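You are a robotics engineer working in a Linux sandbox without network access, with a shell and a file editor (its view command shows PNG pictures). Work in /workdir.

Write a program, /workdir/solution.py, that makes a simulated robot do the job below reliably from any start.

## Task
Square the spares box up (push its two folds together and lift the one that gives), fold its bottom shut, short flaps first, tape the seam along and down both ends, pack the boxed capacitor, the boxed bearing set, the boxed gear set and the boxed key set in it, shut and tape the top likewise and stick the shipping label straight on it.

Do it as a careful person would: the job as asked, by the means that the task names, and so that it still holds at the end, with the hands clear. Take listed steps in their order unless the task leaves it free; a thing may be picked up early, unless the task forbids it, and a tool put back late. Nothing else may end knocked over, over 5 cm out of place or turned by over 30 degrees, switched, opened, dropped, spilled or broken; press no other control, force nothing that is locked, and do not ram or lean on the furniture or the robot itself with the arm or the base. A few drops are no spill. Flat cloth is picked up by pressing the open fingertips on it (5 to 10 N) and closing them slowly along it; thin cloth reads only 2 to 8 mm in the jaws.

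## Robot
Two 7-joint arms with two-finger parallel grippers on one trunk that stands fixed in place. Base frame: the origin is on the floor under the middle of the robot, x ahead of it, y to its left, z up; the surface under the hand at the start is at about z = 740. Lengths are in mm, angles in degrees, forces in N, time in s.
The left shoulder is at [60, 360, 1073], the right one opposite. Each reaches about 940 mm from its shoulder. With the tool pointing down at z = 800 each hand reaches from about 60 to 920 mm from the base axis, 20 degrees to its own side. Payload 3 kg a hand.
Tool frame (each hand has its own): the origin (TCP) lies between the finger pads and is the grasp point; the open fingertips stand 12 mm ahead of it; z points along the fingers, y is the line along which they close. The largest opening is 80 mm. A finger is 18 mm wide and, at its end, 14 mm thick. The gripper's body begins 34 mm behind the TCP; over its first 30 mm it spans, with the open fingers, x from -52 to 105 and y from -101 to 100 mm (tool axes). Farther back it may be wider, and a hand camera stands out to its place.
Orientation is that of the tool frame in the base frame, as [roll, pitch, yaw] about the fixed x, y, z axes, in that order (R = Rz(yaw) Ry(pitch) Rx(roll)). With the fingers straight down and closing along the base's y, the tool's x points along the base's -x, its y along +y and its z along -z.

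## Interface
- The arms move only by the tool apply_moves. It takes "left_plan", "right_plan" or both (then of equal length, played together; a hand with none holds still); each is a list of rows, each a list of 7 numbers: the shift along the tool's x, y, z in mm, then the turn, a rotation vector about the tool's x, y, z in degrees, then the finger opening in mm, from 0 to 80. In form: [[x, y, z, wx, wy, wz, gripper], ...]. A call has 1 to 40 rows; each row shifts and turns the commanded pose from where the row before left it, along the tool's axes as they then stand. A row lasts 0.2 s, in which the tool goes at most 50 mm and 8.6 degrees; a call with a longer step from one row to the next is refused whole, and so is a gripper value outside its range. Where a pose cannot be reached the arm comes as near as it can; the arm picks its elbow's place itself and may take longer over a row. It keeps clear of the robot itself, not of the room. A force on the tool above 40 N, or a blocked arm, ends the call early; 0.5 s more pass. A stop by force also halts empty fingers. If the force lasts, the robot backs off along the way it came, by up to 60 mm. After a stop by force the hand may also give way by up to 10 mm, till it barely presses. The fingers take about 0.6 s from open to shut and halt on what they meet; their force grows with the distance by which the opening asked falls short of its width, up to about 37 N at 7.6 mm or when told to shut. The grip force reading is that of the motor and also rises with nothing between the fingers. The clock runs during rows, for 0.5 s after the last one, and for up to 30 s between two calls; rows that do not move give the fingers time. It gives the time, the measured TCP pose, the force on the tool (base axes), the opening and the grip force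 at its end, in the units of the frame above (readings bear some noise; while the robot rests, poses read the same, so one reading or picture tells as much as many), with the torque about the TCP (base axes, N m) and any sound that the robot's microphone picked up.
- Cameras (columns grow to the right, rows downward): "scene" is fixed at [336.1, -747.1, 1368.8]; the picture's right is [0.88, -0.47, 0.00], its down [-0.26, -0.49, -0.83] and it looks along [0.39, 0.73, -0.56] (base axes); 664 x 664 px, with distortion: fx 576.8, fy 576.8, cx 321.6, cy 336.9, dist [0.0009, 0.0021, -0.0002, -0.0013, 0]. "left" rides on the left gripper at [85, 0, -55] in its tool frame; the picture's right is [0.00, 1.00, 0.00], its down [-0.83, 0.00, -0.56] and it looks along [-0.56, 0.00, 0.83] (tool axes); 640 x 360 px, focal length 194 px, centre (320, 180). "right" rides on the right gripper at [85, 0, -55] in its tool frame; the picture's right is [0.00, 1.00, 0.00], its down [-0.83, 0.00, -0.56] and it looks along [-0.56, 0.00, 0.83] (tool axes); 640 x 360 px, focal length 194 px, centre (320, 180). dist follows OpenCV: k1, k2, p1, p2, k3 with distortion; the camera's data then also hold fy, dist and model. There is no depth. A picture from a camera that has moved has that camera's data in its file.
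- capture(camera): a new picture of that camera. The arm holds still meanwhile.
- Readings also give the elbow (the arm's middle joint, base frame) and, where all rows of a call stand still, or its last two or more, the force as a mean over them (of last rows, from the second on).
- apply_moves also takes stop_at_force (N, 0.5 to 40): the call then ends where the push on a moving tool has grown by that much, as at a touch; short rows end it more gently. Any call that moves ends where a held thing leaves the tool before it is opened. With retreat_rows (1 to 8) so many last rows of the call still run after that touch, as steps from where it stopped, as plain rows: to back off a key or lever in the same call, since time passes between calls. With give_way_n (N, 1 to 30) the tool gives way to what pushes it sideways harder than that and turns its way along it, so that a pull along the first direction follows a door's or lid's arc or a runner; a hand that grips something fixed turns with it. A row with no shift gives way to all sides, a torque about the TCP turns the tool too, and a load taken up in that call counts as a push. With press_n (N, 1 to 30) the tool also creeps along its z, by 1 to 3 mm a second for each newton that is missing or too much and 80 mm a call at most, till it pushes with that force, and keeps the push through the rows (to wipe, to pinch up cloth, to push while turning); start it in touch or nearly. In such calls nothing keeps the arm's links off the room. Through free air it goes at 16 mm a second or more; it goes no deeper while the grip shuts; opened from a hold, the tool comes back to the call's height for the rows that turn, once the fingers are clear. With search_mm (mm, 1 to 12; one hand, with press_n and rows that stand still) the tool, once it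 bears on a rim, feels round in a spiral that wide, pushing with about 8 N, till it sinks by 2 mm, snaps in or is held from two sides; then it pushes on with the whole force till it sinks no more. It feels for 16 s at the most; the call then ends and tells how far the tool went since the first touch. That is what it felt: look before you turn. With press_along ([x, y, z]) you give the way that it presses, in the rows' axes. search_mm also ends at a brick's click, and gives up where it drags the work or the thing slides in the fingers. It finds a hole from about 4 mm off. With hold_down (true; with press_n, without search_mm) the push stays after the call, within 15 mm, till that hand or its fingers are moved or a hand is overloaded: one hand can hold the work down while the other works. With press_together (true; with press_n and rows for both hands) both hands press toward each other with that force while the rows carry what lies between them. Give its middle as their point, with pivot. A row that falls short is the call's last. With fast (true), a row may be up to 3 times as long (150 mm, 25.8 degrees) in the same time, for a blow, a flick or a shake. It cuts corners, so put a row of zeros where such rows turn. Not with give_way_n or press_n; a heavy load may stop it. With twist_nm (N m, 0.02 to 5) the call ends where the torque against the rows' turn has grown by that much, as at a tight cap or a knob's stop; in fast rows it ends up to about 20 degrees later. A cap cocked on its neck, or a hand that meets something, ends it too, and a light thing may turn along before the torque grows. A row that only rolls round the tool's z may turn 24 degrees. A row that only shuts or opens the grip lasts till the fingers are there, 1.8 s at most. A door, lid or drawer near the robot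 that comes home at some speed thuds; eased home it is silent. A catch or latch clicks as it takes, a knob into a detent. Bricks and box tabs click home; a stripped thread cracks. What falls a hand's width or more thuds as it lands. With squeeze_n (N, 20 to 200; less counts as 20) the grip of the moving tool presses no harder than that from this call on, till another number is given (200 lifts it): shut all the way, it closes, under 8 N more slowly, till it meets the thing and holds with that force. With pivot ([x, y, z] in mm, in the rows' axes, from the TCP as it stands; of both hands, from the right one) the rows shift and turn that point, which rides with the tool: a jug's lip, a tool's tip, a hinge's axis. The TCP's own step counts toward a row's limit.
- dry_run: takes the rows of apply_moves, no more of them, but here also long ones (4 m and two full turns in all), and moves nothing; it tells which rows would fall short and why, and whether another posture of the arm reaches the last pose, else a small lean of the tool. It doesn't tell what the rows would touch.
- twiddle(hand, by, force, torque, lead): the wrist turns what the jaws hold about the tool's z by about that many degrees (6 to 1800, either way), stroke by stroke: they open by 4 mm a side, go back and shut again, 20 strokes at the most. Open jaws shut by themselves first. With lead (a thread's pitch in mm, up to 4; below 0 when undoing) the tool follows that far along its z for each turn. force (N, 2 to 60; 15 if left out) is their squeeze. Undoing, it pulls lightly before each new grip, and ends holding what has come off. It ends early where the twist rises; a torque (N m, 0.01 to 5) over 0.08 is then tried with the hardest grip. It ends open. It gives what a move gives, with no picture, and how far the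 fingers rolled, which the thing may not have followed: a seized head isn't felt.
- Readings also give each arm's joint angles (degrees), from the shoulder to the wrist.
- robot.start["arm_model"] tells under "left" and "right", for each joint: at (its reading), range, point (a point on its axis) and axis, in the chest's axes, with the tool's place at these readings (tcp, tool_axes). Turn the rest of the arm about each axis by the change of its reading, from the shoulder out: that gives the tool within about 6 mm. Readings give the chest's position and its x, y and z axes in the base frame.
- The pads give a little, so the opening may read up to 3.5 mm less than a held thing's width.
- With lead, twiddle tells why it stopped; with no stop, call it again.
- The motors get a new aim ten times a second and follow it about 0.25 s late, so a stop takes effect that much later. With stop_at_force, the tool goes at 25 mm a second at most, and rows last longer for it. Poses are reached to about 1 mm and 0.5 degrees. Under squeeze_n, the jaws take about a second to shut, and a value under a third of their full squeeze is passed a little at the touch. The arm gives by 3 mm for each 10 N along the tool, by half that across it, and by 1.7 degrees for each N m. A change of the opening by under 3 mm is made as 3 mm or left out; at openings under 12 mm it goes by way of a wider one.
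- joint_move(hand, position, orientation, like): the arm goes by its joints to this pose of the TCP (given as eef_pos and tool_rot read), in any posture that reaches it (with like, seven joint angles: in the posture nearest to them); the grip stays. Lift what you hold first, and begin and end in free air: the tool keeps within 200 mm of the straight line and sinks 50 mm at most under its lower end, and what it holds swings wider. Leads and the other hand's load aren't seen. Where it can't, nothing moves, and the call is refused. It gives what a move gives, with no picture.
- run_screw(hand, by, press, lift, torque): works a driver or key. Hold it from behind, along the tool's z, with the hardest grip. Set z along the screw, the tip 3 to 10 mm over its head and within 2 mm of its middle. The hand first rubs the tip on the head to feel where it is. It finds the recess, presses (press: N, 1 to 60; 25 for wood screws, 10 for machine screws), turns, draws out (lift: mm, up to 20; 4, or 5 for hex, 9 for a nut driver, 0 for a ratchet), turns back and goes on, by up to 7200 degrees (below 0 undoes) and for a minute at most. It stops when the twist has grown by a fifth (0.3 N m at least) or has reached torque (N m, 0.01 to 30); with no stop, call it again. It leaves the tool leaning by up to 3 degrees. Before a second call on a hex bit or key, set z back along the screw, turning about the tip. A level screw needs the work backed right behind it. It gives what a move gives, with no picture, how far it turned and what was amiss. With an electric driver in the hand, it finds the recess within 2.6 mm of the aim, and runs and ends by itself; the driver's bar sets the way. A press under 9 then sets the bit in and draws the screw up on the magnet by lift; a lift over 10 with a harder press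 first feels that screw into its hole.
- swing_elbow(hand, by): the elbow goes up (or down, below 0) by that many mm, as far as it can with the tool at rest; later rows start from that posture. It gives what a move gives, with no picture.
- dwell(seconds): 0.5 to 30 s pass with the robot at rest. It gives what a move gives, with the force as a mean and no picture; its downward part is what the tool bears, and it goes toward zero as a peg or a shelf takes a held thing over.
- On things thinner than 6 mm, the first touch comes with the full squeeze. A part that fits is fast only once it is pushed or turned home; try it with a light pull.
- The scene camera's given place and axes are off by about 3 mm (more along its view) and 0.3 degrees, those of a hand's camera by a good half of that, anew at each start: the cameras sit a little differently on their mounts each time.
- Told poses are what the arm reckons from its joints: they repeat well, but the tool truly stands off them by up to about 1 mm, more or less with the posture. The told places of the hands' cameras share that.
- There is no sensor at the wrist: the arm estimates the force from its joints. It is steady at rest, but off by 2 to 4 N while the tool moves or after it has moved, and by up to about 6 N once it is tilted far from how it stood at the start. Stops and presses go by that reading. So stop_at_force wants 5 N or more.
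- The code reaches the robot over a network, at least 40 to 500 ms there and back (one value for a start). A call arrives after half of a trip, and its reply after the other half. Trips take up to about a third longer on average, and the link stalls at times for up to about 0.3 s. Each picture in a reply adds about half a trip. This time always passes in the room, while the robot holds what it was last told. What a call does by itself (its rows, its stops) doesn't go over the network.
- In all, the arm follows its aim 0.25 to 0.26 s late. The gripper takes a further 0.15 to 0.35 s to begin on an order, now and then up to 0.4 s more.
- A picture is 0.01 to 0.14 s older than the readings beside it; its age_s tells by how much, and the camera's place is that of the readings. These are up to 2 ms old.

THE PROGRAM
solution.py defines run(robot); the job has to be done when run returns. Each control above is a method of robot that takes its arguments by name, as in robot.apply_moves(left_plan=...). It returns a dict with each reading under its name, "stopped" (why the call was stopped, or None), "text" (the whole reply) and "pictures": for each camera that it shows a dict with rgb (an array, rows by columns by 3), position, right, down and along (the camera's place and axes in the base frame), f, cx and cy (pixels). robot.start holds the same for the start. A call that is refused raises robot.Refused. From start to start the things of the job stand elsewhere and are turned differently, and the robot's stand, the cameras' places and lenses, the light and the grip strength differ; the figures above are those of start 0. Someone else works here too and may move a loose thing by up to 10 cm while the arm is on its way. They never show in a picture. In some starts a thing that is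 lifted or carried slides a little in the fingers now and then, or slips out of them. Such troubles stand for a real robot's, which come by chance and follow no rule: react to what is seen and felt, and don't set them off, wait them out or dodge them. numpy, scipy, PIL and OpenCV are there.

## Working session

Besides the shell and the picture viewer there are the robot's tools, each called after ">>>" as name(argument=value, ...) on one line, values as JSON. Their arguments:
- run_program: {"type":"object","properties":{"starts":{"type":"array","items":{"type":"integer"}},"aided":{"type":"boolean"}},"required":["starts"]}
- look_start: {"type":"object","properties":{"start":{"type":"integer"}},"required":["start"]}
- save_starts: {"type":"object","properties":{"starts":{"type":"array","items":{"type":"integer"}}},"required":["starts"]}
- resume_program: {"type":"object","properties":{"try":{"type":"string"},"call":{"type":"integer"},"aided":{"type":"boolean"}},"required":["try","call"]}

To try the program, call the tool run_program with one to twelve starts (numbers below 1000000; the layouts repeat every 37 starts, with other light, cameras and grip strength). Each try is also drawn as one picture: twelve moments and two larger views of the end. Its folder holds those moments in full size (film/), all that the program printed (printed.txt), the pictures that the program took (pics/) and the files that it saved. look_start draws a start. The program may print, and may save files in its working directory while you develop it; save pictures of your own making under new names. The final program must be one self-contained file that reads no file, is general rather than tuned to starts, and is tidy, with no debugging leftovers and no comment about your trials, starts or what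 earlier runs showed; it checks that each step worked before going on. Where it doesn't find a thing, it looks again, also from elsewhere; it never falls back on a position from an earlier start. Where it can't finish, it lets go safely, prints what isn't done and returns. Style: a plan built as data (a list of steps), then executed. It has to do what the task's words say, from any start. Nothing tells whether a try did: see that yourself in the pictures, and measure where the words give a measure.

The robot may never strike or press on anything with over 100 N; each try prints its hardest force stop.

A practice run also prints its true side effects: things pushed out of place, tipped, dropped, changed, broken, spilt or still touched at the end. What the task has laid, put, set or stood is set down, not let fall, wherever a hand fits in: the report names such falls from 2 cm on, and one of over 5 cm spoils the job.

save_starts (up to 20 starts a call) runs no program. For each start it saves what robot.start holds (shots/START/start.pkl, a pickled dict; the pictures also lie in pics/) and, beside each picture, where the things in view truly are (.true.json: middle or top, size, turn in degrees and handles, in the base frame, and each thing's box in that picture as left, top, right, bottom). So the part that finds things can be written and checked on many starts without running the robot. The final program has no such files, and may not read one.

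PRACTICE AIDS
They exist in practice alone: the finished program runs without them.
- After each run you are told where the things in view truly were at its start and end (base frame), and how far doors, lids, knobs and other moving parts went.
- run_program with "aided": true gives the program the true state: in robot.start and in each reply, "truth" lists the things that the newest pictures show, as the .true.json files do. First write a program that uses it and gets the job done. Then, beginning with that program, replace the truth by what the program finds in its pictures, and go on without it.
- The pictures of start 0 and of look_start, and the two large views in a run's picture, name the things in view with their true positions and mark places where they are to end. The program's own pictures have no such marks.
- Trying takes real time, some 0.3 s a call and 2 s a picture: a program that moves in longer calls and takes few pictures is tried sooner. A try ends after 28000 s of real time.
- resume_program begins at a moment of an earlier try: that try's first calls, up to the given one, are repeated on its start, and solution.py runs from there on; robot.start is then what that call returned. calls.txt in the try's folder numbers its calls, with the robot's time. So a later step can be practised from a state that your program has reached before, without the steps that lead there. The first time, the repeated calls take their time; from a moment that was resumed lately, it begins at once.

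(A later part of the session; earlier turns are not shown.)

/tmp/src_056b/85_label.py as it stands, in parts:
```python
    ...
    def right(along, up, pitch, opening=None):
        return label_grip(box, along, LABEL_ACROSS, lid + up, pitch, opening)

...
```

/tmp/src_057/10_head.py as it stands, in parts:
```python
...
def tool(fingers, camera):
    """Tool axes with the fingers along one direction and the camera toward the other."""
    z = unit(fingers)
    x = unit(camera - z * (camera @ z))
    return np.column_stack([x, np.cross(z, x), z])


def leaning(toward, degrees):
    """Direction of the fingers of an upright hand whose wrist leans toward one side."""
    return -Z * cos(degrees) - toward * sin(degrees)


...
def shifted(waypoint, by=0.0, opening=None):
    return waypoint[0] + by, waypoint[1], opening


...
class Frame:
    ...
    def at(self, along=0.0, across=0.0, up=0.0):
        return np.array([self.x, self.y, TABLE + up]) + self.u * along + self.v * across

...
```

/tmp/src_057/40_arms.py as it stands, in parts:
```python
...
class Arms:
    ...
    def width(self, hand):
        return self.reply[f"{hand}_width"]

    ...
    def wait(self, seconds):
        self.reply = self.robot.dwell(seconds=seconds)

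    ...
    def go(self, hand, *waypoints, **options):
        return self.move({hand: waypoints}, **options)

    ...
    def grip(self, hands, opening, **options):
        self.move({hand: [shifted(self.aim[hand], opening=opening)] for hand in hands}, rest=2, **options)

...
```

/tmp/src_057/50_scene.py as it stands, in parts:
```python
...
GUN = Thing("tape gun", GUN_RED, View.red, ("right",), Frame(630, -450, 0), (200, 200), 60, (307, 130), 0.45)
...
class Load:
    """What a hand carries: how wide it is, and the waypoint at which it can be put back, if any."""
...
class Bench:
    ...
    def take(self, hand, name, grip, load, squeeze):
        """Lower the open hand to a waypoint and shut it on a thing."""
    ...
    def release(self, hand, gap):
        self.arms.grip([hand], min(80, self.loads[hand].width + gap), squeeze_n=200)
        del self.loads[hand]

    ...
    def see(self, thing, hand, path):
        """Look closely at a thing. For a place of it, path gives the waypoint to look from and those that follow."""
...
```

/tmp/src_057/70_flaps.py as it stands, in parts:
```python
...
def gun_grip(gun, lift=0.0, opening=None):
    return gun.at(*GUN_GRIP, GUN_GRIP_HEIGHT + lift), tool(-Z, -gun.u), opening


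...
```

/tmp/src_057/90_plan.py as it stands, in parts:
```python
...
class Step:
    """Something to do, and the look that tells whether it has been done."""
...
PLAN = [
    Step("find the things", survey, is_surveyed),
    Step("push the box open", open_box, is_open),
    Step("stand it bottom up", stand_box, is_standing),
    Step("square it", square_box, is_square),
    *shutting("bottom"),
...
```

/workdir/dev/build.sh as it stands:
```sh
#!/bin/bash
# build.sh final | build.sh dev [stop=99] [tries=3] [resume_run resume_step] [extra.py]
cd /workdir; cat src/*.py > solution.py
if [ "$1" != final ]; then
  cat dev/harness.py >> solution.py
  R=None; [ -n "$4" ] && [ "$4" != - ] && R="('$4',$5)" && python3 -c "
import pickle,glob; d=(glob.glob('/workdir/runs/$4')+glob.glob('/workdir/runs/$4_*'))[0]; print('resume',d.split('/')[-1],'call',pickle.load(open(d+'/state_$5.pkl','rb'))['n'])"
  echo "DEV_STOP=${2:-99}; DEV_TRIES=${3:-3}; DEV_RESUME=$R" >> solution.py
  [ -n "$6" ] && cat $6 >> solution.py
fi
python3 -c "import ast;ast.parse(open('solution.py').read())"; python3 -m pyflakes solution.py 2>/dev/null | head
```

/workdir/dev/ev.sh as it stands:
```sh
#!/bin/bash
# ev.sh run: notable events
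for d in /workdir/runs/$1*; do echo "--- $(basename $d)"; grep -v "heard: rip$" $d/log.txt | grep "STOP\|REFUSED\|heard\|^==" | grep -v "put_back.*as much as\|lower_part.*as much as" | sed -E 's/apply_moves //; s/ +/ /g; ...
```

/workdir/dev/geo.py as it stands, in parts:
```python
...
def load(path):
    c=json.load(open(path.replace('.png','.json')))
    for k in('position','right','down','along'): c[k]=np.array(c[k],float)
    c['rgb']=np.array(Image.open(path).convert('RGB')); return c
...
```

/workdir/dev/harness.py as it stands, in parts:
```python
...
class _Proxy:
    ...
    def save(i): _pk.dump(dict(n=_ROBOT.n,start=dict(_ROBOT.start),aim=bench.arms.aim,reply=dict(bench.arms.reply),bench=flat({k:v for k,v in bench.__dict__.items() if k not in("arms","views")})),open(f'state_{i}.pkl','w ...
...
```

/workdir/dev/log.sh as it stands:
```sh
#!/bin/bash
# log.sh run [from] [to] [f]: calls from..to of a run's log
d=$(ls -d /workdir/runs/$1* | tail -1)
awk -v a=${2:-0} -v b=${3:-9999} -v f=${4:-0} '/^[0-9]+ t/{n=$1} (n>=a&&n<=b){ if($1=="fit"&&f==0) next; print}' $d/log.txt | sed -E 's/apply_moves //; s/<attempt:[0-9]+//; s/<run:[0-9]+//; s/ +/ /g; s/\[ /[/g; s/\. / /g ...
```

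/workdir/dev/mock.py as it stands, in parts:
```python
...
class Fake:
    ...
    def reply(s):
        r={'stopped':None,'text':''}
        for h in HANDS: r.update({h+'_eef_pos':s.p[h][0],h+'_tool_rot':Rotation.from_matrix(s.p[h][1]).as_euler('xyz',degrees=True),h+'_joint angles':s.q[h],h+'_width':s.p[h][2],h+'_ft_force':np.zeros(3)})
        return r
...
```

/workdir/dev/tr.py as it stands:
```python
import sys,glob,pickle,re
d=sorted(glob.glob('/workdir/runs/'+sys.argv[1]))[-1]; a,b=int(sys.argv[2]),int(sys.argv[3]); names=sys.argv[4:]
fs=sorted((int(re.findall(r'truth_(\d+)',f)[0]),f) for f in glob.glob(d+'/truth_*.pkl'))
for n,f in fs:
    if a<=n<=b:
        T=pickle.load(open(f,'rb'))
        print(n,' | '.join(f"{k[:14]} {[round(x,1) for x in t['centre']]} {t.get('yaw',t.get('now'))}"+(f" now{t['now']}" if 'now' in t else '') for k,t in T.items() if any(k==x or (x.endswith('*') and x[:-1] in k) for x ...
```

```bash
cd /workdir && python3 - <<'E'
import sys,pickle,glob; sys.path.insert(0,'dev')
for run in ['057_start13','057_start21','057_start18','057_start14','057_start4','057_start5','057_start15','057_start31','055_start8','054_start8']:
    f=open(f'runs/{run}/raw.pkl','rb') if glob.glob(f'runs/{run}/raw.pkl') else None
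    if not f: continue
    R=[]
    while True:
        try: R.append(pickle.load(f))
        except EOFError: break
    for i,(n,kw,r) in enumerate(R):
        if kw.get('squeeze_n')==200 and 'right_plan' in kw and kw['right_plan'][0][6]==0:
            print(run,n,'grip',r['right_gripper_force'],r['right_wrist_torque'],'->',[(R[i+k][2]['right_wrist_torque'],R[i+k][2]['right_ft_force'][2]) for k in(1,4)])
E
cat > /tmp/x1.py <<'E'
def _g(bench):
    r=bench.arms.robot.capture(camera='right'); t=[t for t in r['truth'] if t['name']=='red tape gun']
    return (t[0].get('tilt'),t[0]['centre']) if t else None
def _exp(bench):
    a=bench.arms
    for along,h,pitch,step in [(-36,28,0,15),(-31,28,0,15),(-31,28,0,4),(-31,24,0,8),(-31,33,0,8),(-31,28,-15,8),(-33,28,10,8)]:
        gun=bench.see(GUN,"right",lambda gun:[shifted(gun_grip(gun,130),25*gun.u,80),gun_grip(gun)])
        def G(lift=0,opening=None): return gun.at(along,-18,h+lift),tool(leaning(-gun.u,pitch),-gun.u),opening
        a.go('right',G(55,56),step=25)
        try: bench.take('right','gun',G(),Load(22,G()),200)
        except Trouble as e: print(along,h,pitch,e); a.grip(['right'],56); a.go('right',G(100)); continue
        out=[_g(bench)[0]]; a.go('right',G(75),step=step); out.append(_g(bench)[0]); tq=a.reply['right_wrist_torque']
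        for t in(2,6): a.wait(t); out.append(_g(bench)[0])
        print(along,h,pitch,step,out,tq,a.reply['right_gripper_force'],a.width('right'))
        a.go('right',G(10),step=8); a.go('right',G(-1),step=3); bench.release('right',30); a.go('right',G(100),step=25)
PLAN[8]=Step('exp',_exp,lambda b:True)
E
dev/build.sh dev 9 1 057_start13 8 /tmp/x1.py
```

```text
057_start13 92 grip 19.8 [-0.43, 0.1, 0.03] -> [([-0.03, 0.5, -0.1], -5.3), ([-0.04, 0.52, -0.08], -4.1)]
057_start13 159 grip 19.9 [0.3, 0.21, 0.06] -> [([-0.2, 0.63, -0.18], -5.2), ([-0.16, 0.62, -0.16], -5.0)]
057_start13 227 grip 20.2 [0.19, 0.22, -0.05] -> [([-0.13, 0.35, -0.15], -7.0), ([-0.24, 0.45, -0.1], -4.4)]
057_start21 111 grip 30.2 [0.17, 0.2, -0.11] -> [([0.07, 0.39, 0.01], -4.4), ([0.19, 0.21, -0.09], -4.3)]
057_start21 177 grip 30.2 [0.04, -0.02, 0.17] -> [([0.11, 0.45, -0.01], -5.5), ([0.09, 0.56, -0.01], -5.6)]
057_start21 205 grip 29.8 [0.11, -0.1, 0.07] -> [([-0.05, 0.23, 0.0], -5.5), ([0.01, 0.36, -0.07], -4.2)]
057_start18 101 grip 28.9 [-0.27, -0.26, -0.02] -> [([0.01, 0.24, -0.38], -5.6), ([0.09, 0.13, -0.26], -5.7)]
057_start18 346 grip 28.8 [-0.3, -0.07, -0.28] -> [([0.04, 0.25, -0.09], -7.1), ([0.11, 0.22, -0.28], -4.4)]
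057_start14 108 grip 41.9 [-0.09, 0.24, 0.04] -> [([-0.44, 0.32, -0.11], -4.6), ([-0.26, 0.22, -0.11], -2.7)]
057_start14 370 grip 42.1 [-0.38, 0.18, 0.01] -> [([-0.17, 0.21, -0.08], -3.9), ([-0.21, 0.43, -0.03], -2.7)]
057_start4 103 grip 30.7 [0.04, 0.16, 0.15] -> [([-0.3, 0.25, -0.03], -6.5), ([0.02, 0.02, 0.08], -5.3)]
057_start5 92 grip 32.0 [0.39, -0.38, 0.0] -> [([0.18, -0.05, 0.21], -3.6), ([-0.01, 0.03, 0.21], -2.5)]
057_start15 100 grip 31.1 [0.21, 0.42, 0.15] -> [([-0.11, 0.4, -0.05], -5.1), ([-0.2, 0.65, -0.17], -5.3)]
057_start15 361 grip 30.4 [0.05, -0.14, -0.1] -> [([-0.04, 0.31, 0.09], -6.9), ([-0.25, 0.36, 0.01], -5.7)]
057_start31 91 grip 27.0 [-0.3, 0.31, 0.05] -> [([-0.25, 0.68, -0.01], -5.1), ([-0.3, 0.59, 0.0], -4.5)]
057_start31 336 grip 26.8 [-0.12, 0.35, -0.01] -> [([-0.41, 0.67, -0.1], -3.9), ([-0.45, 0.47, -0.05], -3.5)]
055_start8 339 grip 23.1 [-0.02, 0.17, 0.05] -> [([-0.13, 0.22, -0.04], -7.5), ([0.05, 0.19, -0.05], -6.4)]
054_start8 339 grip 22.8 [0.14, 0.13, 0.04] -> [([-0.09, 0.29, -0.15], -6.3), ([-0.14, 0.26, -0.12], -6.1)]
resume 057_start13 call 87
```

>>> resume_program(try="057_start13", call=87, aided=true)

```text
start 13: the program ran to its end; ended at 410 s after 102 calls; force stops 0; side effects: none; picture: runs/059_start13/film.png
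truly, at the start (base frame, mm): spares box middle [525.0, -120.0, 742.0], turned -90.0 degrees; boxed capacitor middle [696.0, 230.0, 767.0], turned 147.0 degrees; spares box inside top [480.0, -120.0, 818.0], turned -90.0 degrees; boxed bearing set middle [610.0, 286.0, 766.0], turned 152.0 degrees; boxed gear set middle [641.0, 141.0, 769.0], turned 142.0 degrees; boxed key set middle [551.0, 188.0, 765.0], turned 159.0 degrees; shipping label middle [749.0, -345.0, 815.0], turned -90.0 degrees; spares box back wall middle [525.0, -270.0, 751.0], turned to 178.0 degrees (shut 90.0, open 0.0); spares box right wall middle [525.0, -305.0, 744.0], turned to 2.0 degrees (shut 90.0, open 0.0); spares box back top flap middle [614.0, -270.0, 751.0], turned to 0.0 degrees (shut 90.0, open 0.0); spares box right top flap middle [610.0, -305.0, 744.0], turned to -0.0 degrees (shut 90.0, open 0.0); spares box back bottom flap middle [436.0, -270.0, 751.0], turned to 0.0 degrees (shut 90.0, open 0.0); spares box right bottom flap middle [440.0, -305.0, 744.0], turned to -0.0 degrees (shut 90.0, open 0.0); red tape gun middle [536.0, -489.0, 769.0], turned 0.0 degrees; label feeder middle [775.0, -345.0, 777.0], turned -90.0 degrees; spares box front top flap middle [614.0, -120.0, 742.0], turned to 0.0 degrees (shut 90.0, open 0.0)
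truly, at the end (base frame, mm): spares box middle [616.0, -226.0, 866.0], turned -16.0 degrees; boxed capacitor middle [696.0, 230.0, 767.0], turned 147.0 degrees; boxed bearing set middle [610.0, 286.0, 766.0], turned 152.0 degrees; boxed gear set middle [641.0, 141.0, 769.0], turned 142.0 degrees; shipping label middle [749.0, -345.0, 815.0], turned -90.0 degrees; red tape gun middle [540.0, -502.0, 769.0], turned 1.0 degrees; spares box back bottom flap middle [649.0, -105.0, 944.0], turned to 46.1 degrees (shut 90.0, open 0.0); spares box left bottom flap middle [566.0, -132.0, 915.0], turned to 87.2 degrees (shut 90.0, open 0.0); spares box front bottom flap middle [624.0, -197.0, 940.0], turned to 52.5 degrees (shut 90.0, open 0.0); spares box back wall middle [657.0, -78.0, 866.0], turned to 89.4 degrees (shut 90.0, open 0.0); spares box right bottom flap middle [707.0, -173.0, 915.0], turned to 87.6 degrees (shut 90.0, open 0.0); spares box left wall middle [529.0, -121.0, 866.0], turned to 90.6 degrees (shut 90.0, open 0.0); spares box right wall middle [744.0, -183.0, 866.0], turned to 90.6 degrees (shut 90.0, open 0.0); spares box front top flap middle [616.0, -226.0, 778.0], turned to 1.2 degrees (shut 90.0, open 0.0); label feeder middle [775.0, -345.0, 777.0], turned -90.0 degrees; spares box back top flap middle [656.0, -79.0, 778.0], turned to 1.0 degrees (shut 90.0, open 0.0)
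truly, parts that move: spares box back wall turns from 90 (shut) to 0 (open) degrees: 178 at the start, 89.4 to 178 on the way, 89.4 at the end; spares box right wall turns from 90 (shut) to 0 (open) degrees: 2 at the start, 2 to 90.6 on the way, 90.6 at the end; spares box back top flap turns from 90 (shut) to 0 (open) degrees: 0 at the start, 0 to 1 on the way, 1 at the end; spares box right top flap turns from 90 (shut) to 0 (open) degrees: -0 at the start, -0 to -0 on the way, -0 at the end; spares box back bottom flap turns from 90 (shut) to 0 (open) degrees: 0 at the start, 0 to 46.1 on the way, 46.1 at the end; spares box right bottom flap turns from 90 (shut) to 0 (open) degrees: -0 at the start, -0 to 87.6 on the way, 87.6 at the end; spares box front top flap turns from 90 (shut) to 0 (open) degrees: 0 at the start, 0 to 1.2 on the way, 1.2 at the end; spares box front bottom flap turns from 90 (shut) to 0 (open) degrees: 52.5 at the start, 52.5 to 52.5 on the way, 52.5 at the end
-36 28 0 15 [0, 18, 18, 18] [0.08, 0.41, -0.12] 20.3 22.0
-31 28 0 15 [0, 0, 0, 0] [-0.02, 0.33, -0.18] 19.4 22.0
-31 28 0 4 [0, 0, 0, 0] [-0.09, 0.43, -0.11] 19.5 22.0
-31 24 0 8 [0, 0, 0, 0] [-0.05, 0.31, -0.17] 20.2 22.0
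-31 33 0 8 [0, 0, 0, 0] [0.07, 0.5, -0.2] 20.5 22.0
-31 28 -15 the hand met the gun instead of taking it
-33 28 10 8 [0, 8, 8, 8] [0.08, 0.5, -0.21] 20.5 22.0
end 8@87 exp t410 e[ 0.9 1.8 -1.1] [92 85 48 50]/90.6 [87 88 52 46]
```

```bash
cd /workdir && ls runs | tail -3 && diff -rq src /tmp/src_057
python3 - <<'E'
from PIL import Image
import glob
fs=sorted(glob.glob('/workdir/runs/059_start13/pics/*right.png'),key=lambda p:int(p.split('/')[-1].split('_')[0]))
print([f.split('/')[-1][:-10] for f in fs])
E
```

```text
057_start5
058_start13
059_start13
['113', '115', '120', '122', '124', '127', '133', '138', '140', '142', '145', '151', '156', '158', '160', '163', '169', '174', '176', '178', '180', '187', '191', '194', '196', '198', '205', '211', '215', '218', '220', '222']
```

```bash
cd /workdir && python3 - <<'E'
from PIL import Image
s=Image.new('RGB',(1280,720))
for i,n in enumerate(['133','138','120','218']): s.paste(Image.open(f'/workdir/runs/059_start13/pics/{n}_right.png'),(i%2*640,i//2*360))
s.save('/workdir/v/a.png')
E
grep -n "capture" runs/059_start13/log.txt | head -12 | cut -c1-90
```

```text
3:89 t215.7 capture look:616<peer:735<see:850 right
9:93 t222.6 capture _g:1734<_exp:1744<outcome:1639 right
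11:95 t224.7 capture _g:1734<_exp:1744<outcome:1639 right
13:97 t227.8 capture _g:1734<_exp:1745<outcome:1639 right
15:99 t234.8 capture _g:1734<_exp:1745<outcome:1639 right
21:105 t246.1 capture look:616<peer:735<see:850 right
27:109 t253.0 capture _g:1734<_exp:1744<outcome:1639 right
29:111 t255.0 capture _g:1734<_exp:1744<outcome:1639 right
31:113 t258.1 capture _g:1734<_exp:1745<outcome:1639 right
33:115 t265.1 capture _g:1734<_exp:1745<outcome:1639 right
39:121 t275.9 capture look:616<peer:735<see:850 right
45:125 t282.7 capture _g:1734<_exp:1744<outcome:1639 right
```

View /workdir/v/a.png

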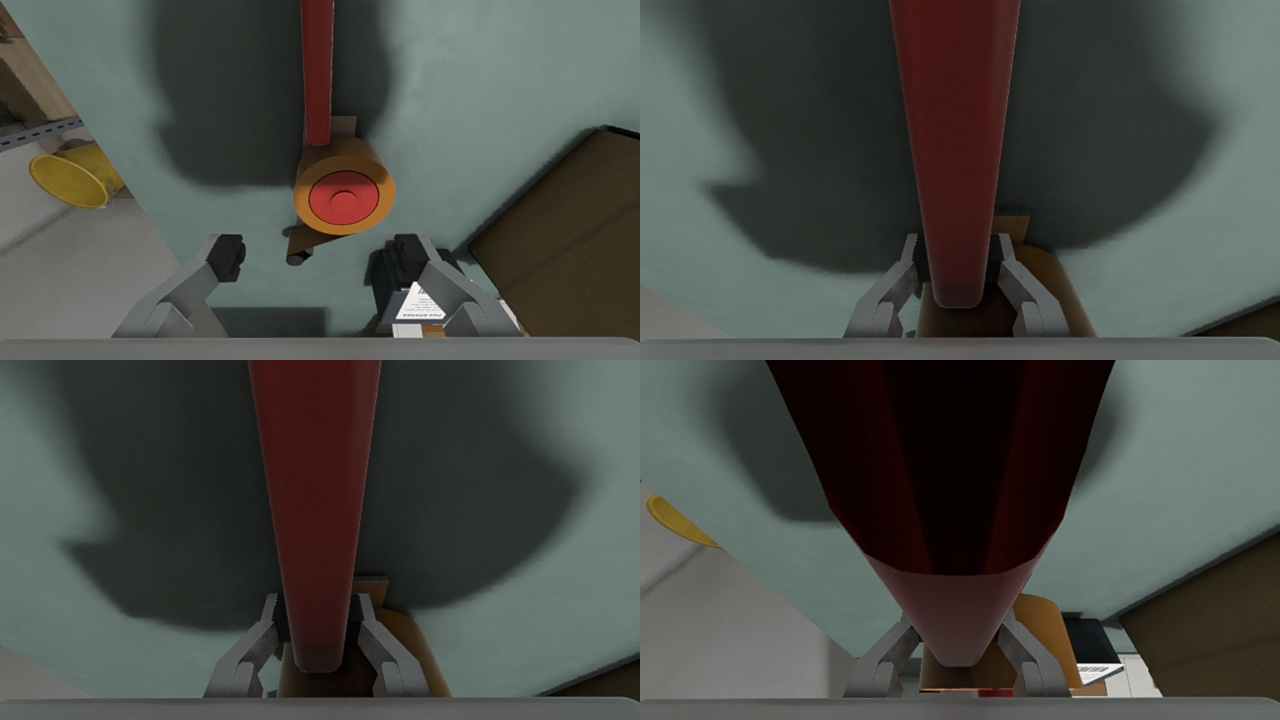

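```bash
cd /workdir && dev/log.sh 057_start21 86 106 | cut -c1-170; python3 dev/tr.py 057_start21 84 170 "spares box" "front bottom flap" "back bottom flap" | cut -c1-200; grep -n "refined" runs/057_start21/log.txt | sed -n '/^1[2-5][0-9]:/p' | cut -c1-120
```

```text
86 t186.4 capture look:616<peer:735<views_of:826 right
== 7 fold the second long bottom flap
87 t189.3 cross:694<travel:716<fold_left_flap:1262 | l [630.7 -9.4 1053.2] F[-0.2 -0.2 0.6] w50.0 | r [632 -204.1 1038.2] F[-0.7 0.2 -1 ] w49.7
88 t190.8 fold_left_flap:1263<outcome:1639 | l [630.9 -30 981.4] F[-0.4 -1.4 0.5] w50.0 | r [631.9 -205.3 973.5] F[-1.2 -0.2 -0.6] w49.7
89 t192.3 fold_left_flap:1264<outcome:1639 | l [630.8 -30 981.5] F[-0.5 -1.4 0.6] w50.0 | r [631.8 -205.2 940.2] F[-1.7 0.8 2.8] w49.7
90 t194.3 fold_left_flap:1265<outcome:1639 | l [630.8 -29.6 981.7] F[0.2 0.7 1.3] w50.0 | r [632.4 -205.9 928.1] F[0.9 -1.8 6.7] w49.7
91 t202.9 fold_left_flap:1266<outcome:1639 | l [631.3 -130.8 944.7] F[-4.2 0.1 26.2] w50.0 | r [631.4 -205.1 925.6] F[-0.3 -1.1 -0.5] w49.7
92 t204.8 fold_left_flap:1267<outcome:1639 | l [631.7 -49.9 1052.8] F[-0.4 -0.2 -0.2] w50.0 | r [632.6 -270.2 1057.6] F[0.3 -0.4 -1.9] w49.7
93 t207.2 cross:694<travel:716<peer:734 | l [606.2 -40 1109.9] F[1 0 -1.4] w79.9 | r [605.8 -290.4 1109.5] F[1.2 -0.9 -2.1] w79.6
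94 t207.2 capture look:616<peer:735<views_of:826 left
95 t207.2 capture look:616<peer:735<views_of:826 right
96 t210.2 cross:694<travel:716<fold_left_flap:1262 | l [634.3 36.5 1053.2] F[1.5 -0.2 1.2] w50.0 | r [631.9 -159 1038.1] F[-1 1.2 0.5] w49.7
97 t211.3 fold_left_flap:1263<outcome:1639 | l [633.2 15.5 981.6] F[0.3 0.1 0.4] w50.0 | r [631.9 -158.5 973.9] F[0.9 -0.2 0.8] w49.7
98 t212.9 fold_left_flap:1264<outcome:1639 | l [633.2 15.4 981.6] F[0.9 -0.7 0.6] w50.0 | r [632.3 -158.7 941.1] F[-1.4 -0.5 1.2] w49.7
99 t214.8 fold_left_flap:1265<outcome:1639 | l [633 15.5 981.7] F[0.8 -0.7 0.7] w50.0 | r [632 -158.3 928.3] F[-0.8 -1.3 5.3] w49.3
100 t223.4 fold_left_flap:1266<outcome:1639 | l [632.4 -85.1 944.8] F[-1 -1.7 26.8] w50.0 | r [631.5 -158.3 925.7] F[0.5 0.9 -2 ] w49.7
101 t225.4 fold_left_flap:1267<outcome:1639 | l [632.8 -4 1053 ] F[-1.4 0.7 -0.6] w50.0 | r [631.5 -223.7 1058 ] F[0.3 0.5 -1.2] w49.7
102 t226.3 rise:678<travel:714<peer:734 | l [633.1 -5 1059.8] F[-0.2 -0.6 -1.2] w50.0 | r [631.3 -223.5 1058.5] F[0 0.5 -0.6] w49.7
103 t228.6 joint_move swing:683<travel:715<peer:734 | l [607 76.7 1110.3] F[-0.3 -0.2 -1.6] w50.0 | r [631.1 -223.3 1058.5] F[0 -0.1 -1 ] w49.7
104 t230.1 cross:694<travel:716<peer:734 | l [606.9 6.3 1110.2] F[-0.8 -1.9 -0.2] w79.9 | r [607.4 -243.3 1110.4] F[0.3 -1.1 -1.4] w79.6
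105 t230.1 capture look:616<peer:735<views_of:826 left
106 t230.1 capture look:616<peer:735<views_of:826 right
== 8 tape the bottom
85 spares box [632.0, -240.0, 866.0] 1.0 | back bottom fl [629.0, -87.0, 955.0] 1.1 now1.1 | front bottom f [631.0, -214.0, 945.0] 42.1 now42.1
86 spares box [632.0, -240.0, 866.0] 1.0 | back bottom fl [629.0, -87.0, 955.0] 1.1 now1.1 | front bottom f [631.0, -214.0, 945.0] 42.1 now42.1
94 spares box [630.0, -194.0, 866.0] 0.0 | back bottom fl [631.0, -58.0, 951.0] 28.6 now28.6 | front bottom f [630.0, -168.0, 946.0] 41.5 now41.5
95 spares box [630.0, -194.0, 866.0] 0.0 | back bottom fl [631.0, -58.0, 951.0] 28.6 now28.6 | front bottom f [630.0, -168.0, 946.0] 41.5 now41.5
105 spares box [629.0, -148.0, 866.0] -1.0 | back bottom fl [631.0, -13.0, 950.0] 29.7 now29.7 | front bottom f [629.0, -123.0, 946.0] 41.4 now41.4
106 spares box [629.0, -148.0, 866.0] -1.0 | back bottom fl [631.0, -13.0, 950.0] 29.7 now29.7 | front bottom f [629.0, -123.0, 946.0] 41.4 now41.4
108 spares box [629.0, -148.0, 866.0] -1.0 | back bottom fl [631.0, -13.0, 950.0] 29.7 now29.7 | front bottom f [629.0, -123.0, 946.0] 41.4 now41.4
165 spares box [573.0, -51.0, 866.0] -37.0 | back bottom fl [652.0, 42.0, 955.0] 41.8 now41.8 | front bottom f [569.0, -56.0, 955.0] -0.3 now-0.3
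166 spares box [573.0, -51.0, 866.0] -37.0 | back bottom fl [652.0, 42.0, 955.0] 41.8 now41.8 | front bottom f [569.0, -56.0, 955.0] -0.3 now-0.3
168 spares box [573.0, -51.0, 866.0] -37.0 | front bottom f [569.0, -56.0, 955.0] -0.3 now-0.3 | back bottom fl [652.0, 42.0, 955.0] 41.8 now41.8
169 spares box [573.0, -51.0, 866.0] -37.0 | front bottom f [569.0, -56.0, 955.0] -0.3 now-0.3 | back bottom fl [652.0, 42.0, 955.0] 41.8 now41.8
131:      fit refined [ 631.7 -164.7    0.3] [90.4 85.  41.8  1.9] q0.91
133:      fit refined [ 631.7 -164.7    0.3] [90.4 85.  41.8  1.9] q0.91
145:      fit refined [ 631.9 -118.7   -0.6] [89.7 74.9 40.9 28.9] q0.86
147:      fit refined [ 631.7 -118.6   -0.3] [89.8 75.4 40.8 50.1] q0.81
```

```bash
cd /workdir && dev/log.sh 057_start31 400 420 | cut -c1-170;  echo; dev/log.sh 057_start14 432 468 | cut -c1-170
```

```text
400 t1001.1 cross:694<travel:716<peer:734 | l [470.8 340.1 1101.2] F[-0.8 -0.5 -0.2] w79.6 | r [795.8 -134.5 957.4] F[0.9 0.3 0.7] w79.9
401 t1001.1 capture look:616<peer:735<is_taped:1421 right
402 t1005.4 cross:694<travel:716<park:729 | l [471.3 339.9 1100.9] F[-0.4 -0.1 0 ] w79.6 | r [472.3 -440.5 1102.8] F[2.7 1.3 0.1] w79.9
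== 22 put the tape gun back
== 23 peel the label off
403 t1006.9 cross:694<travel:716<park:729 | l [470.3 340 1100.1] F[0.2 0 -0.1] w79.6 | r [472.2 -440.5 1102.7] F[2.7 1.2 0 ] w79.9
404 t1010.5 cross:694<travel:716<peer:734 | l [470.2 340.1 1100.1] F[0 -0.1 -1 ] w79.6 | r [859.1 -398.1 940.7] F[3.2 2.5 1.8] w79.9
405 t1010.5 capture look:616<peer:735<see:850 right
406 t1013.4 take_label:1519<outcome:1639 | l [470.3 340 1100 ] F[0.6 -0.3 -1.2] w79.6 | r [874 -395 863.9] F[2.3 1.7 0.8] w29.5
407 t1017.1 take_label:1520<outcome:1639 | l [470.2 340 1100 ] F[0.5 -0.2 -1.1] w79.6 | r [901.9 -394.8 813.5] F[1 0.9 1.6] w29.5
408 t1020.3 take_label:1522<outcome:1639 | l [470.2 340.1 1100 ] F[-0.2 -0.2 -1.3] w79.6 | r [902 -394.8 833.3] F[3.1 1.1 4.5] w0.4
409 t1023.3 take_label:1523<outcome:1639 | l [470.3 340 1100 ] F[0.1 -0.2 -1.3] w79.6 | r [902.5 -394.7 884.5] F[2 1.9 1.5] w0.4
410 t1026.1 take_label:1524<outcome:1639 | l [470.4 340 1100 ] F[0.3 0 -1.2] w79.6 | r [873.7 -395.2 994.2] F[2.4 1.3 0.7] w0.4
411 t1026.1 capture look:616<is_label_taken:1529<outcome:1639 right
== 24 stick the label on
412 t1029.7 cross:694<travel:716<peer:734 | l [648.3 41.7 1109.5] F[-0.8 -1.4 -0.5] w79.6 | r [873.5 -395 994 ] F[1.2 1.5 0.9] w0.4
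413 t1029.7 capture look:616<peer:735<views_of:826 left
414 t1033.1 cross:694<travel:716<park:729 | l [470.6 340 1100.2] F[-0.2 -1.8 -0.2] w79.6 | r [873.6 -395 994.1] F[0.8 1.3 -0.1] w0.4
REFUSED joint_move it found no way there; nothing moved
415 t1036.3 travel:720<lay_label:1547<stick_label:1566 | l [471.3 339.8 1100 ] F[0.1 -1 -0.6] w79.6 | r [490.1 -446.1 1102.6] F[2.9 1.5 0.7] w0.4
REFUSED joint_move it found no way there; nothing moved
REFUSED joint_move it found no way there; nothing moved
416 t1038.3 travel:720<peer:734<views_of:826 | l [471.1 339.9 1100.1] F[-0.5 -0.6 0 ] w79.6 | r [490.3 -446.2 1102.7] F[2.7 0.8 1.5] w0.4
417 t1039.5 travel:720<peer:734<views_of:826 | l [471.1 339.9 1100.1] F[-0.5 -0.6 0 ] w79.6 | r [490.3 -446.2 1102.7] F[2.8 0.9 1.5] w0.4
418 t1040.9 joint_move swing:683<travel:722<peer:734 | l [470 340 1100.3] F[-0.7 -0.8 0.1] w79.6 | r [490.5 -446 1102.7] F[2.6 2.2 0.4] w0.4
419 t1043.8 cross:694<travel:723<peer:734 | l [649.1 41.3 1109.1] F[-1.3 -0.2 -0.3] w79.6 | r [490.3 -446.6 1102.8] F[2.8 2 1 ] w0.4
REFUSED joint_move it found no way there; nothing moved
420 t1043.8 capture look:616<peer:735<views_of:826 left

432 t1050.5 cross:694<travel:716<park:729 | l [470.3 339.7 1099.8] F[-1.7 2.1 2.4] w79.8 | r [470.2 -440.3 1100.8] F[0.9 1.2 0.4] w80.0
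433 t1054.5 joint_move swing:683<travel:715<peer:734 | l [470.3 339.6 1099.9] F[0.6 1.5 1.8] w79.8 | r [799.7 -463.8 995.5] F[1.2 0 1.5] w80.0
434 t1056.2 cross:694<travel:716<peer:734 | l [470.4 339.4 1099.9] F[-1.5 0.6 0.2] w79.8 | r [799.7 -394.1 945.4] F[0.9 1.2 1.2] w80.0
435 t1056.2 capture look:616<peer:735<see:850 right
436 t1058.9 take_label:1519<outcome:1639 | l [470.3 339.4 1099.9] F[-1 1 2.1] w79.8 | r [816.2 -389.9 864.9] F[2 -0.9 1.7] w30.0
437 t1062.4 take_label:1520<outcome:1639 | l [470.4 339.4 1099.8] F[0.2 0.9 1.7] w79.8 | r [843.9 -390.1 814.7] F[1.1 0.1 1.6] w30.0
438 t1065.5 take_label:1522<outcome:1639 | l [470.4 339.4 1099.8] F[-3.4 -0.4 1.2] w79.8 | r [843.1 -390.5 831.8] F[2.5 0.2 1.9] w0.6
439 t1068.5 take_label:1523<outcome:1639 | l [470.5 339.3 1099.8] F[-2.6 0.1 0.8] w79.8 | r [843.4 -389.6 884.9] F[2.7 0.2 -0.3] w0.6
440 t1071.2 take_label:1524<outcome:1639 | l [470.5 339.4 1099.8] F[-2.6 0.9 0.4] w79.8 | r [813.4 -390.7 994.3] F[2.8 0.6 0.4] w0.6
441 t1071.2 capture look:616<is_label_taken:1529<outcome:1639 right
== 24 stick the label on
442 t1074.3 cross:694<travel:716<peer:734 | l [588 42.7 1108.9] F[-1 2.1 2 ] w79.8 | r [813.4 -390.4 994.1] F[2.5 0.6 1.9] w0.6
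443 t1074.3 capture look:616<peer:735<views_of:826 left
444 t1077.6 cross:694<travel:716<park:729 | l [469.3 341.2 1101.2] F[-0.1 0 1.8] w79.8 | r [814 -389.9 993.6] F[1.3 0.6 0.8] w0.6
REFUSED joint_move it found no way there; nothing moved
445 t1081.2 travel:720<lay_label:1547<stick_label:1566 | l [469.8 340.4 1101.5] F[0.1 1.3 2.5] w79.8 | r [488.6 -445.8 1099.3] F[3.5 1.1 2.5] w0.6
REFUSED joint_move it found no way there; nothing moved
REFUSED joint_move it found no way there; nothing moved
446 t1083.3 travel:720<peer:734<views_of:826 | l [470.7 339.1 1100.5] F[-1.8 2.6 2.3] w79.8 | r [489.2 -446.1 1099.4] F[3.1 0.5 2.1] w0.6
447 t1084.4 travel:720<peer:734<views_of:826 | l [470.5 339.2 1100.5] F[-1.8 2.5 2.1] w79.8 | r [489.1 -446.1 1099.4] F[3 0.4 2.1] w0.6
448 t1086.0 joint_move swing:683<travel:722<peer:734 | l [470 340.1 1100.2] F[-1 1.2 1.1] w79.8 | r [489.1 -446.1 1099.4] F[2.9 1 2.4] w0.6
449 t1088.8 cross:694<travel:723<peer:734 | l [587.7 42.9 1109.4] F[-2.3 1.7 1.5] w79.8 | r [488.8 -446.3 1099.6] F[3.8 0.4 0.4] w0.6
REFUSED joint_move it found no way there; nothing moved
450 t1088.8 capture look:616<peer:735<views_of:826 left
451 t1088.8 capture look:616<peer:735<views_of:826 right
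452 t1091.6 cross:694<travel:716<peer:734 | l [587.9 44.1 1110.5] F[-3 1.9 0.5] w79.8 | r [488.8 -446.4 1099.6] F[3.9 0.4 0.7] w0.6
453 t1091.6 capture look:616<peer:735<views_of:826 left
454 t1095.2 cross:694<travel:716<park:729 | l [469.7 340.2 1099.6] F[-2.1 1.5 1.4] w79.8 | r [488.9 -445.9 1099.6] F[1.3 0.4 2.1] w0.6
REFUSED joint_move it found no way there; nothing moved
455 t1096.6 travel:720<lay_label:1547<stick_label:1566 | l [469.8 340.3 1099.7] F[-2 1.6 1.5] w79.8 | r [488.8 -446.5 1099.6] F[1.8 0.7 1.9] w0.6
REFUSED joint_move it found no way there; nothing moved
456 t1105.3 joint_move swing:683<travel:715<peer:734 | l [469.6 339.9 1099.7] F[-2.1 2.8 1.8] w79.8 | r [588.4 -275.8 1110.6] F[0.8 2 -0.7] w0.6
457 t1108.2 cross:694<travel:716<peer:734 | l [588.2 43.9 1110.2] F[-1.2 0.7 2.4] w79.8 | r [587.6 -205.4 1109.8] F[1.3 0.9 2.3] w80.0
458 t1108.2 capture look:616<peer:735<views_of:826 left
459 t1108.2 capture look:616<peer:735<views_of:826 right
460 t1110.7 cross:694<travel:716<peer:734 | l [588 43.3 1109.9] F[-0.1 2.2 1.8] w79.8 | r [588.2 -207.9 1109.8] F[-0.1 1.3 1.8] w80.0
461 t1110.7 capture look:616<peer:735<views_of:826 left
462 t1110.7 capture look:616<peer:735<views_of:826 right
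```

```bash
cd /workdir && for s in 4 31 15 18 5 14 13; do grep "fold_left_flap:126[56]\|fold_right_flap:125[01]" runs/057_start$s/log.txt | sed -E 's/apply_moves //; s/<outcome.*[0-9] \| l/ l/; s/<outcome:[0-9]+//; s/ +/ /g; s/\[ /[/g' | cut -c1-150 | head -4 | sed "s/^/$s: /"; done; grep -n "arms.go(\"left\", \*\[left(\*place)" solution.py; ls runs/057_start21/film; dev/log.sh 057_start21 76 84 | cut -c1-170
```

```text
4: 82 t200.2 fold_right_flap:1250 l [623.3 4.3 904. ] F[0. 0.7 4.8] w79.8 | r [621.6 -70.5 940.3] F[-3.3 -1.3 5.5] w50.0
4: 83 t202.1 fold_right_flap:1251 l [622.2 4.7 1038.8] F[0.1 -0.3 -0.2] w80.1 | r [621.7 -70.4 939.9] F[-3.2 -1.2 4.5] w50.0
4: 91 t215.9 fold_left_flap:1265 l [623.7 97. 981.8] F[0.6 0.3 -0.3] w50.0 | r [621.9 -76.6 930.7] F[-0.9 -0.3 8.8] w50.0
4: 92 t224.7 fold_left_flap:1266 l [622.6 -4.7 934.4] F[1. 0.2 5.9] w50.0 | r [621.9 -77.1 930.6] F[-0.7 -1.1 9.4] w50.0
31: 72 t187.3 fold_right_flap:1250 l [632.3 -132.7 905.1] F[0.4 1.3 6.8] w79.7 | r [630.4 -207.5 939.8] F[1.8 1.5 7. ] w50.0
31: 73 t189.3 fold_right_flap:1251 l [630.5 -133. 1038.2] F[-0.4 0. -0.6] w79.9 | r [630.5 -207.3 939.3] F[2.2 1.8 6.8] w50.0
31: 81 t203.9 fold_left_flap:1265 l [632.3 -48.3 981. ] F[0.9 -1. 0.1] w50.0 | r [629.8 -223.3 931. ] F[0. 3.2 12.3] w49.9
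31: 82 t212.8 fold_left_flap:1266 l [630.3 -150.1 933.7] F[1.1 -3.3 5.8] w50.0 | r [629.9 -223.7 931. ] F[-0.6 0.1 12.8] w49.9
15: 80 t208.0 fold_right_flap:1250 l [548. 94.4 903.5] F[2.2 1.2 4.4] w79.4 | r [547.4 19. 939.5] F[0. -0.3 5.3] w49.9
15: 81 t210.0 fold_right_flap:1251 l [547.4 94.2 1038.8] F[0.2 0.2 -1.1] w79.5 | r [547.5 19. 939.2] F[0.5 0.2 3.9] w49.9
15: 89 t224.5 fold_left_flap:1265 l [547.9 185.6 981.3] F[0.1 -0.9 -0.8] w49.6 | r [547.2 11.5 930.7] F[0.7 1.7 10.6] w49.9
15: 90 t233.3 fold_left_flap:1266 l [548.1 84.5 934.2] F[-0.5 0.9 4.9] w49.6 | r [547.2 10.9 930.5] F[0.3 -1.2 10. ] w49.9
18: 82 t198.1 fold_right_flap:1250 l [593.4 -176.6 903.4] F[2.3 1. 6.6] w79.6 | r [591.9 -252.9 939.3] F[-0.7 -3.4 4.7] w49.6
18: 83 t200.0 fold_right_flap:1251 l [592.4 -177.2 1038.1] F[0.6 0.3 0.8] w79.6 | r [591.9 -252.8 938.9] F[-1. -3.2 4.4] w49.6
18: 91 t213.7 fold_left_flap:1265 l [593.1 -88.3 981. ] F[1. 0.3 2.5] w49.6 | r [591.6 -262.9 930.6] F[-3.2 0.6 12.9] w49.6
18: 92 t222.5 fold_left_flap:1266 l [591.8 -189.7 933.7] F[2.2 0.1 7.5] w49.6 | r [591.6 -263.6 930.6] F[-3.1 -1.5 12.7] w49.6
5: 73 t185.1 fold_right_flap:1250 l [528.2 63.5 903.3] F[1.7 0.5 4.3] w79.5 | r [512.2 -10.2 939.3] F[-0.8 -1.2 4.7] w49.9
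5: 74 t187.1 fold_right_flap:1251 l [527.4 64.1 1038.8] F[1.6 -1.2 -0.1] w79.8 | r [511.9 -9.7 938.7] F[0. -1.3 2.8] w49.9
5: 82 t201.2 fold_left_flap:1265 l [548.3 163.1 981.7] F[-2.5 1.8 0.1] w49.6 | r [512. -7.1 930.5] F[-2.4 -1.9 10.1] w49.9
5: 83 t209.9 fold_left_flap:1266 l [528. 63.8 934.3] F[-1.4 1.7 7.2] w49.6 | r [512. -7.3 930.5] F[-3.6 -2.1 10.1] w49.9
14: 87 t204.8 fold_right_flap:1250 l [631.3 -131.3 903.3] F[0.6 1.5 6.5] w79.8 | r [630.9 -206.7 940.5] F[1.6 0.8 6.5] w50.0
14: 88 t206.7 fold_right_flap:1251 l [629.9 -131.2 1038.4] F[-0.2 2.2 0.4] w80.0 | r [630.9 -206.7 940.1] F[1.7 1. 6.7] w50.0
14: 96 t220.4 fold_left_flap:1265 l [622.8 -44.6 981. ] F[0.9 -0.1 3. ] w50.0 | r [625.6 -218.3 931.4] F[-3.4 1.1 15.6] w50.0
14: 97 t229.2 fold_left_flap:1266 l [623.4 -145.8 934. ] F[-0.5 1.1 7.1] w50.0 | r [625.6 -218.8 931.4] F[-2.5 0.4 15. ] w50.0
13: 73 t181.4 fold_right_flap:1250 l [652.5 -101.6 903.8] F[0.2 0. 1.1] w79.6 | r [631.2 -172.8 940.1] F[1.4 0.9 3.4] w49.8
13: 74 t183.3 fold_right_flap:1251 l [651.9 -101. 1037.6] F[-1.5 -0.1 0.9] w80.0 | r [631.3 -172.9 939.8] F[1.2 1.3 3.3] w49.8
13: 82 t197.2 fold_left_flap:1265 l [680.4 -12. 981.7] F[1.2 1.5 1.3] w50.0 | r [628.8 -178.6 930.6] F[-0.2 0.1 10.7] w50.0
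13: 83 t206.0 fold_left_flap:1266 l [650.1 -108.3 934.6] F[-0.3 -0.9 7.5] w50.0 | r [628.8 -178.8 930.6] F[0.2 -0.4 10.7] w50.0
1266:    arms.go("left", *[left(*place) for place in arc(-25, 85, 58, 9)], left(50, 8), step=6, rest=10)
00_0s.png
01_26s.png
02_53s.png
03_73s.png
04_95s.png
05_137s.png
06_174s.png
07_223s.png
08_279s.png
09_328s.png
10_408s.png
11_486s.png
76 t164.8 capture look:616<peer:735<views_of:826 right
== 6 fold the first long bottom flap
77 t168.9 cross:694<travel:716<fold_right_flap:1246 | l [635.2 -119.4 1038.1] F[-1.3 -0.2 1.4] w79.9 | r [635 -322.1 1053.9] F[1.4 1.5 -0.8] w49.7
78 t170.3 fold_right_flap:1247<outcome:1639 | l [634.9 -118 968.1] F[-1 0.7 0.1] w79.9 | r [632.9 -301.2 981.3] F[0.2 0.4 -1.7] w49.7
79 t172.2 fold_right_flap:1248<outcome:1639 | l [635.2 -118.4 920.2] F[0.8 0.1 2.4] w79.9 | r [632.9 -301.4 981.4] F[0.1 -0.3 -1.8] w49.7
80 t173.8 fold_right_flap:1249<outcome:1639 | l [635.5 -118.4 905.6] F[0.8 0.3 6.7] w79.9 | r [632.9 -301.5 981.4] F[-0.3 -0.2 -2 ] w49.7
81 t180.3 fold_right_flap:1250<outcome:1639 | l [635.5 -117.5 905.1] F[0.6 0.7 5.9] w79.6 | r [634.2 -193.9 939.6] F[1.7 -2 5.7] w49.7
82 t182.1 fold_right_flap:1251<outcome:1639 | l [634.1 -118 1037.9] F[0 0.4 -0.3] w79.9 | r [634.5 -193.7 939.1] F[1.9 -1.4 5.3] w49.7
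83 t184.1 fold_right_flap:1252<outcome:1639 | l [634.5 -118 1038.2] F[0.6 -1 -0.2] w79.9 | r [633.4 -281.1 1052.7] F[1.4 1.7 -1.2] w49.7
84 t186.4 cross:694<travel:716<peer:734 | l [609.7 -41.3 1109.8] F[-1.8 -0.3 -0.6] w79.9 | r [608.9 -291.6 1109.5] F[-0.1 0.3 -0.1] w79.6
```

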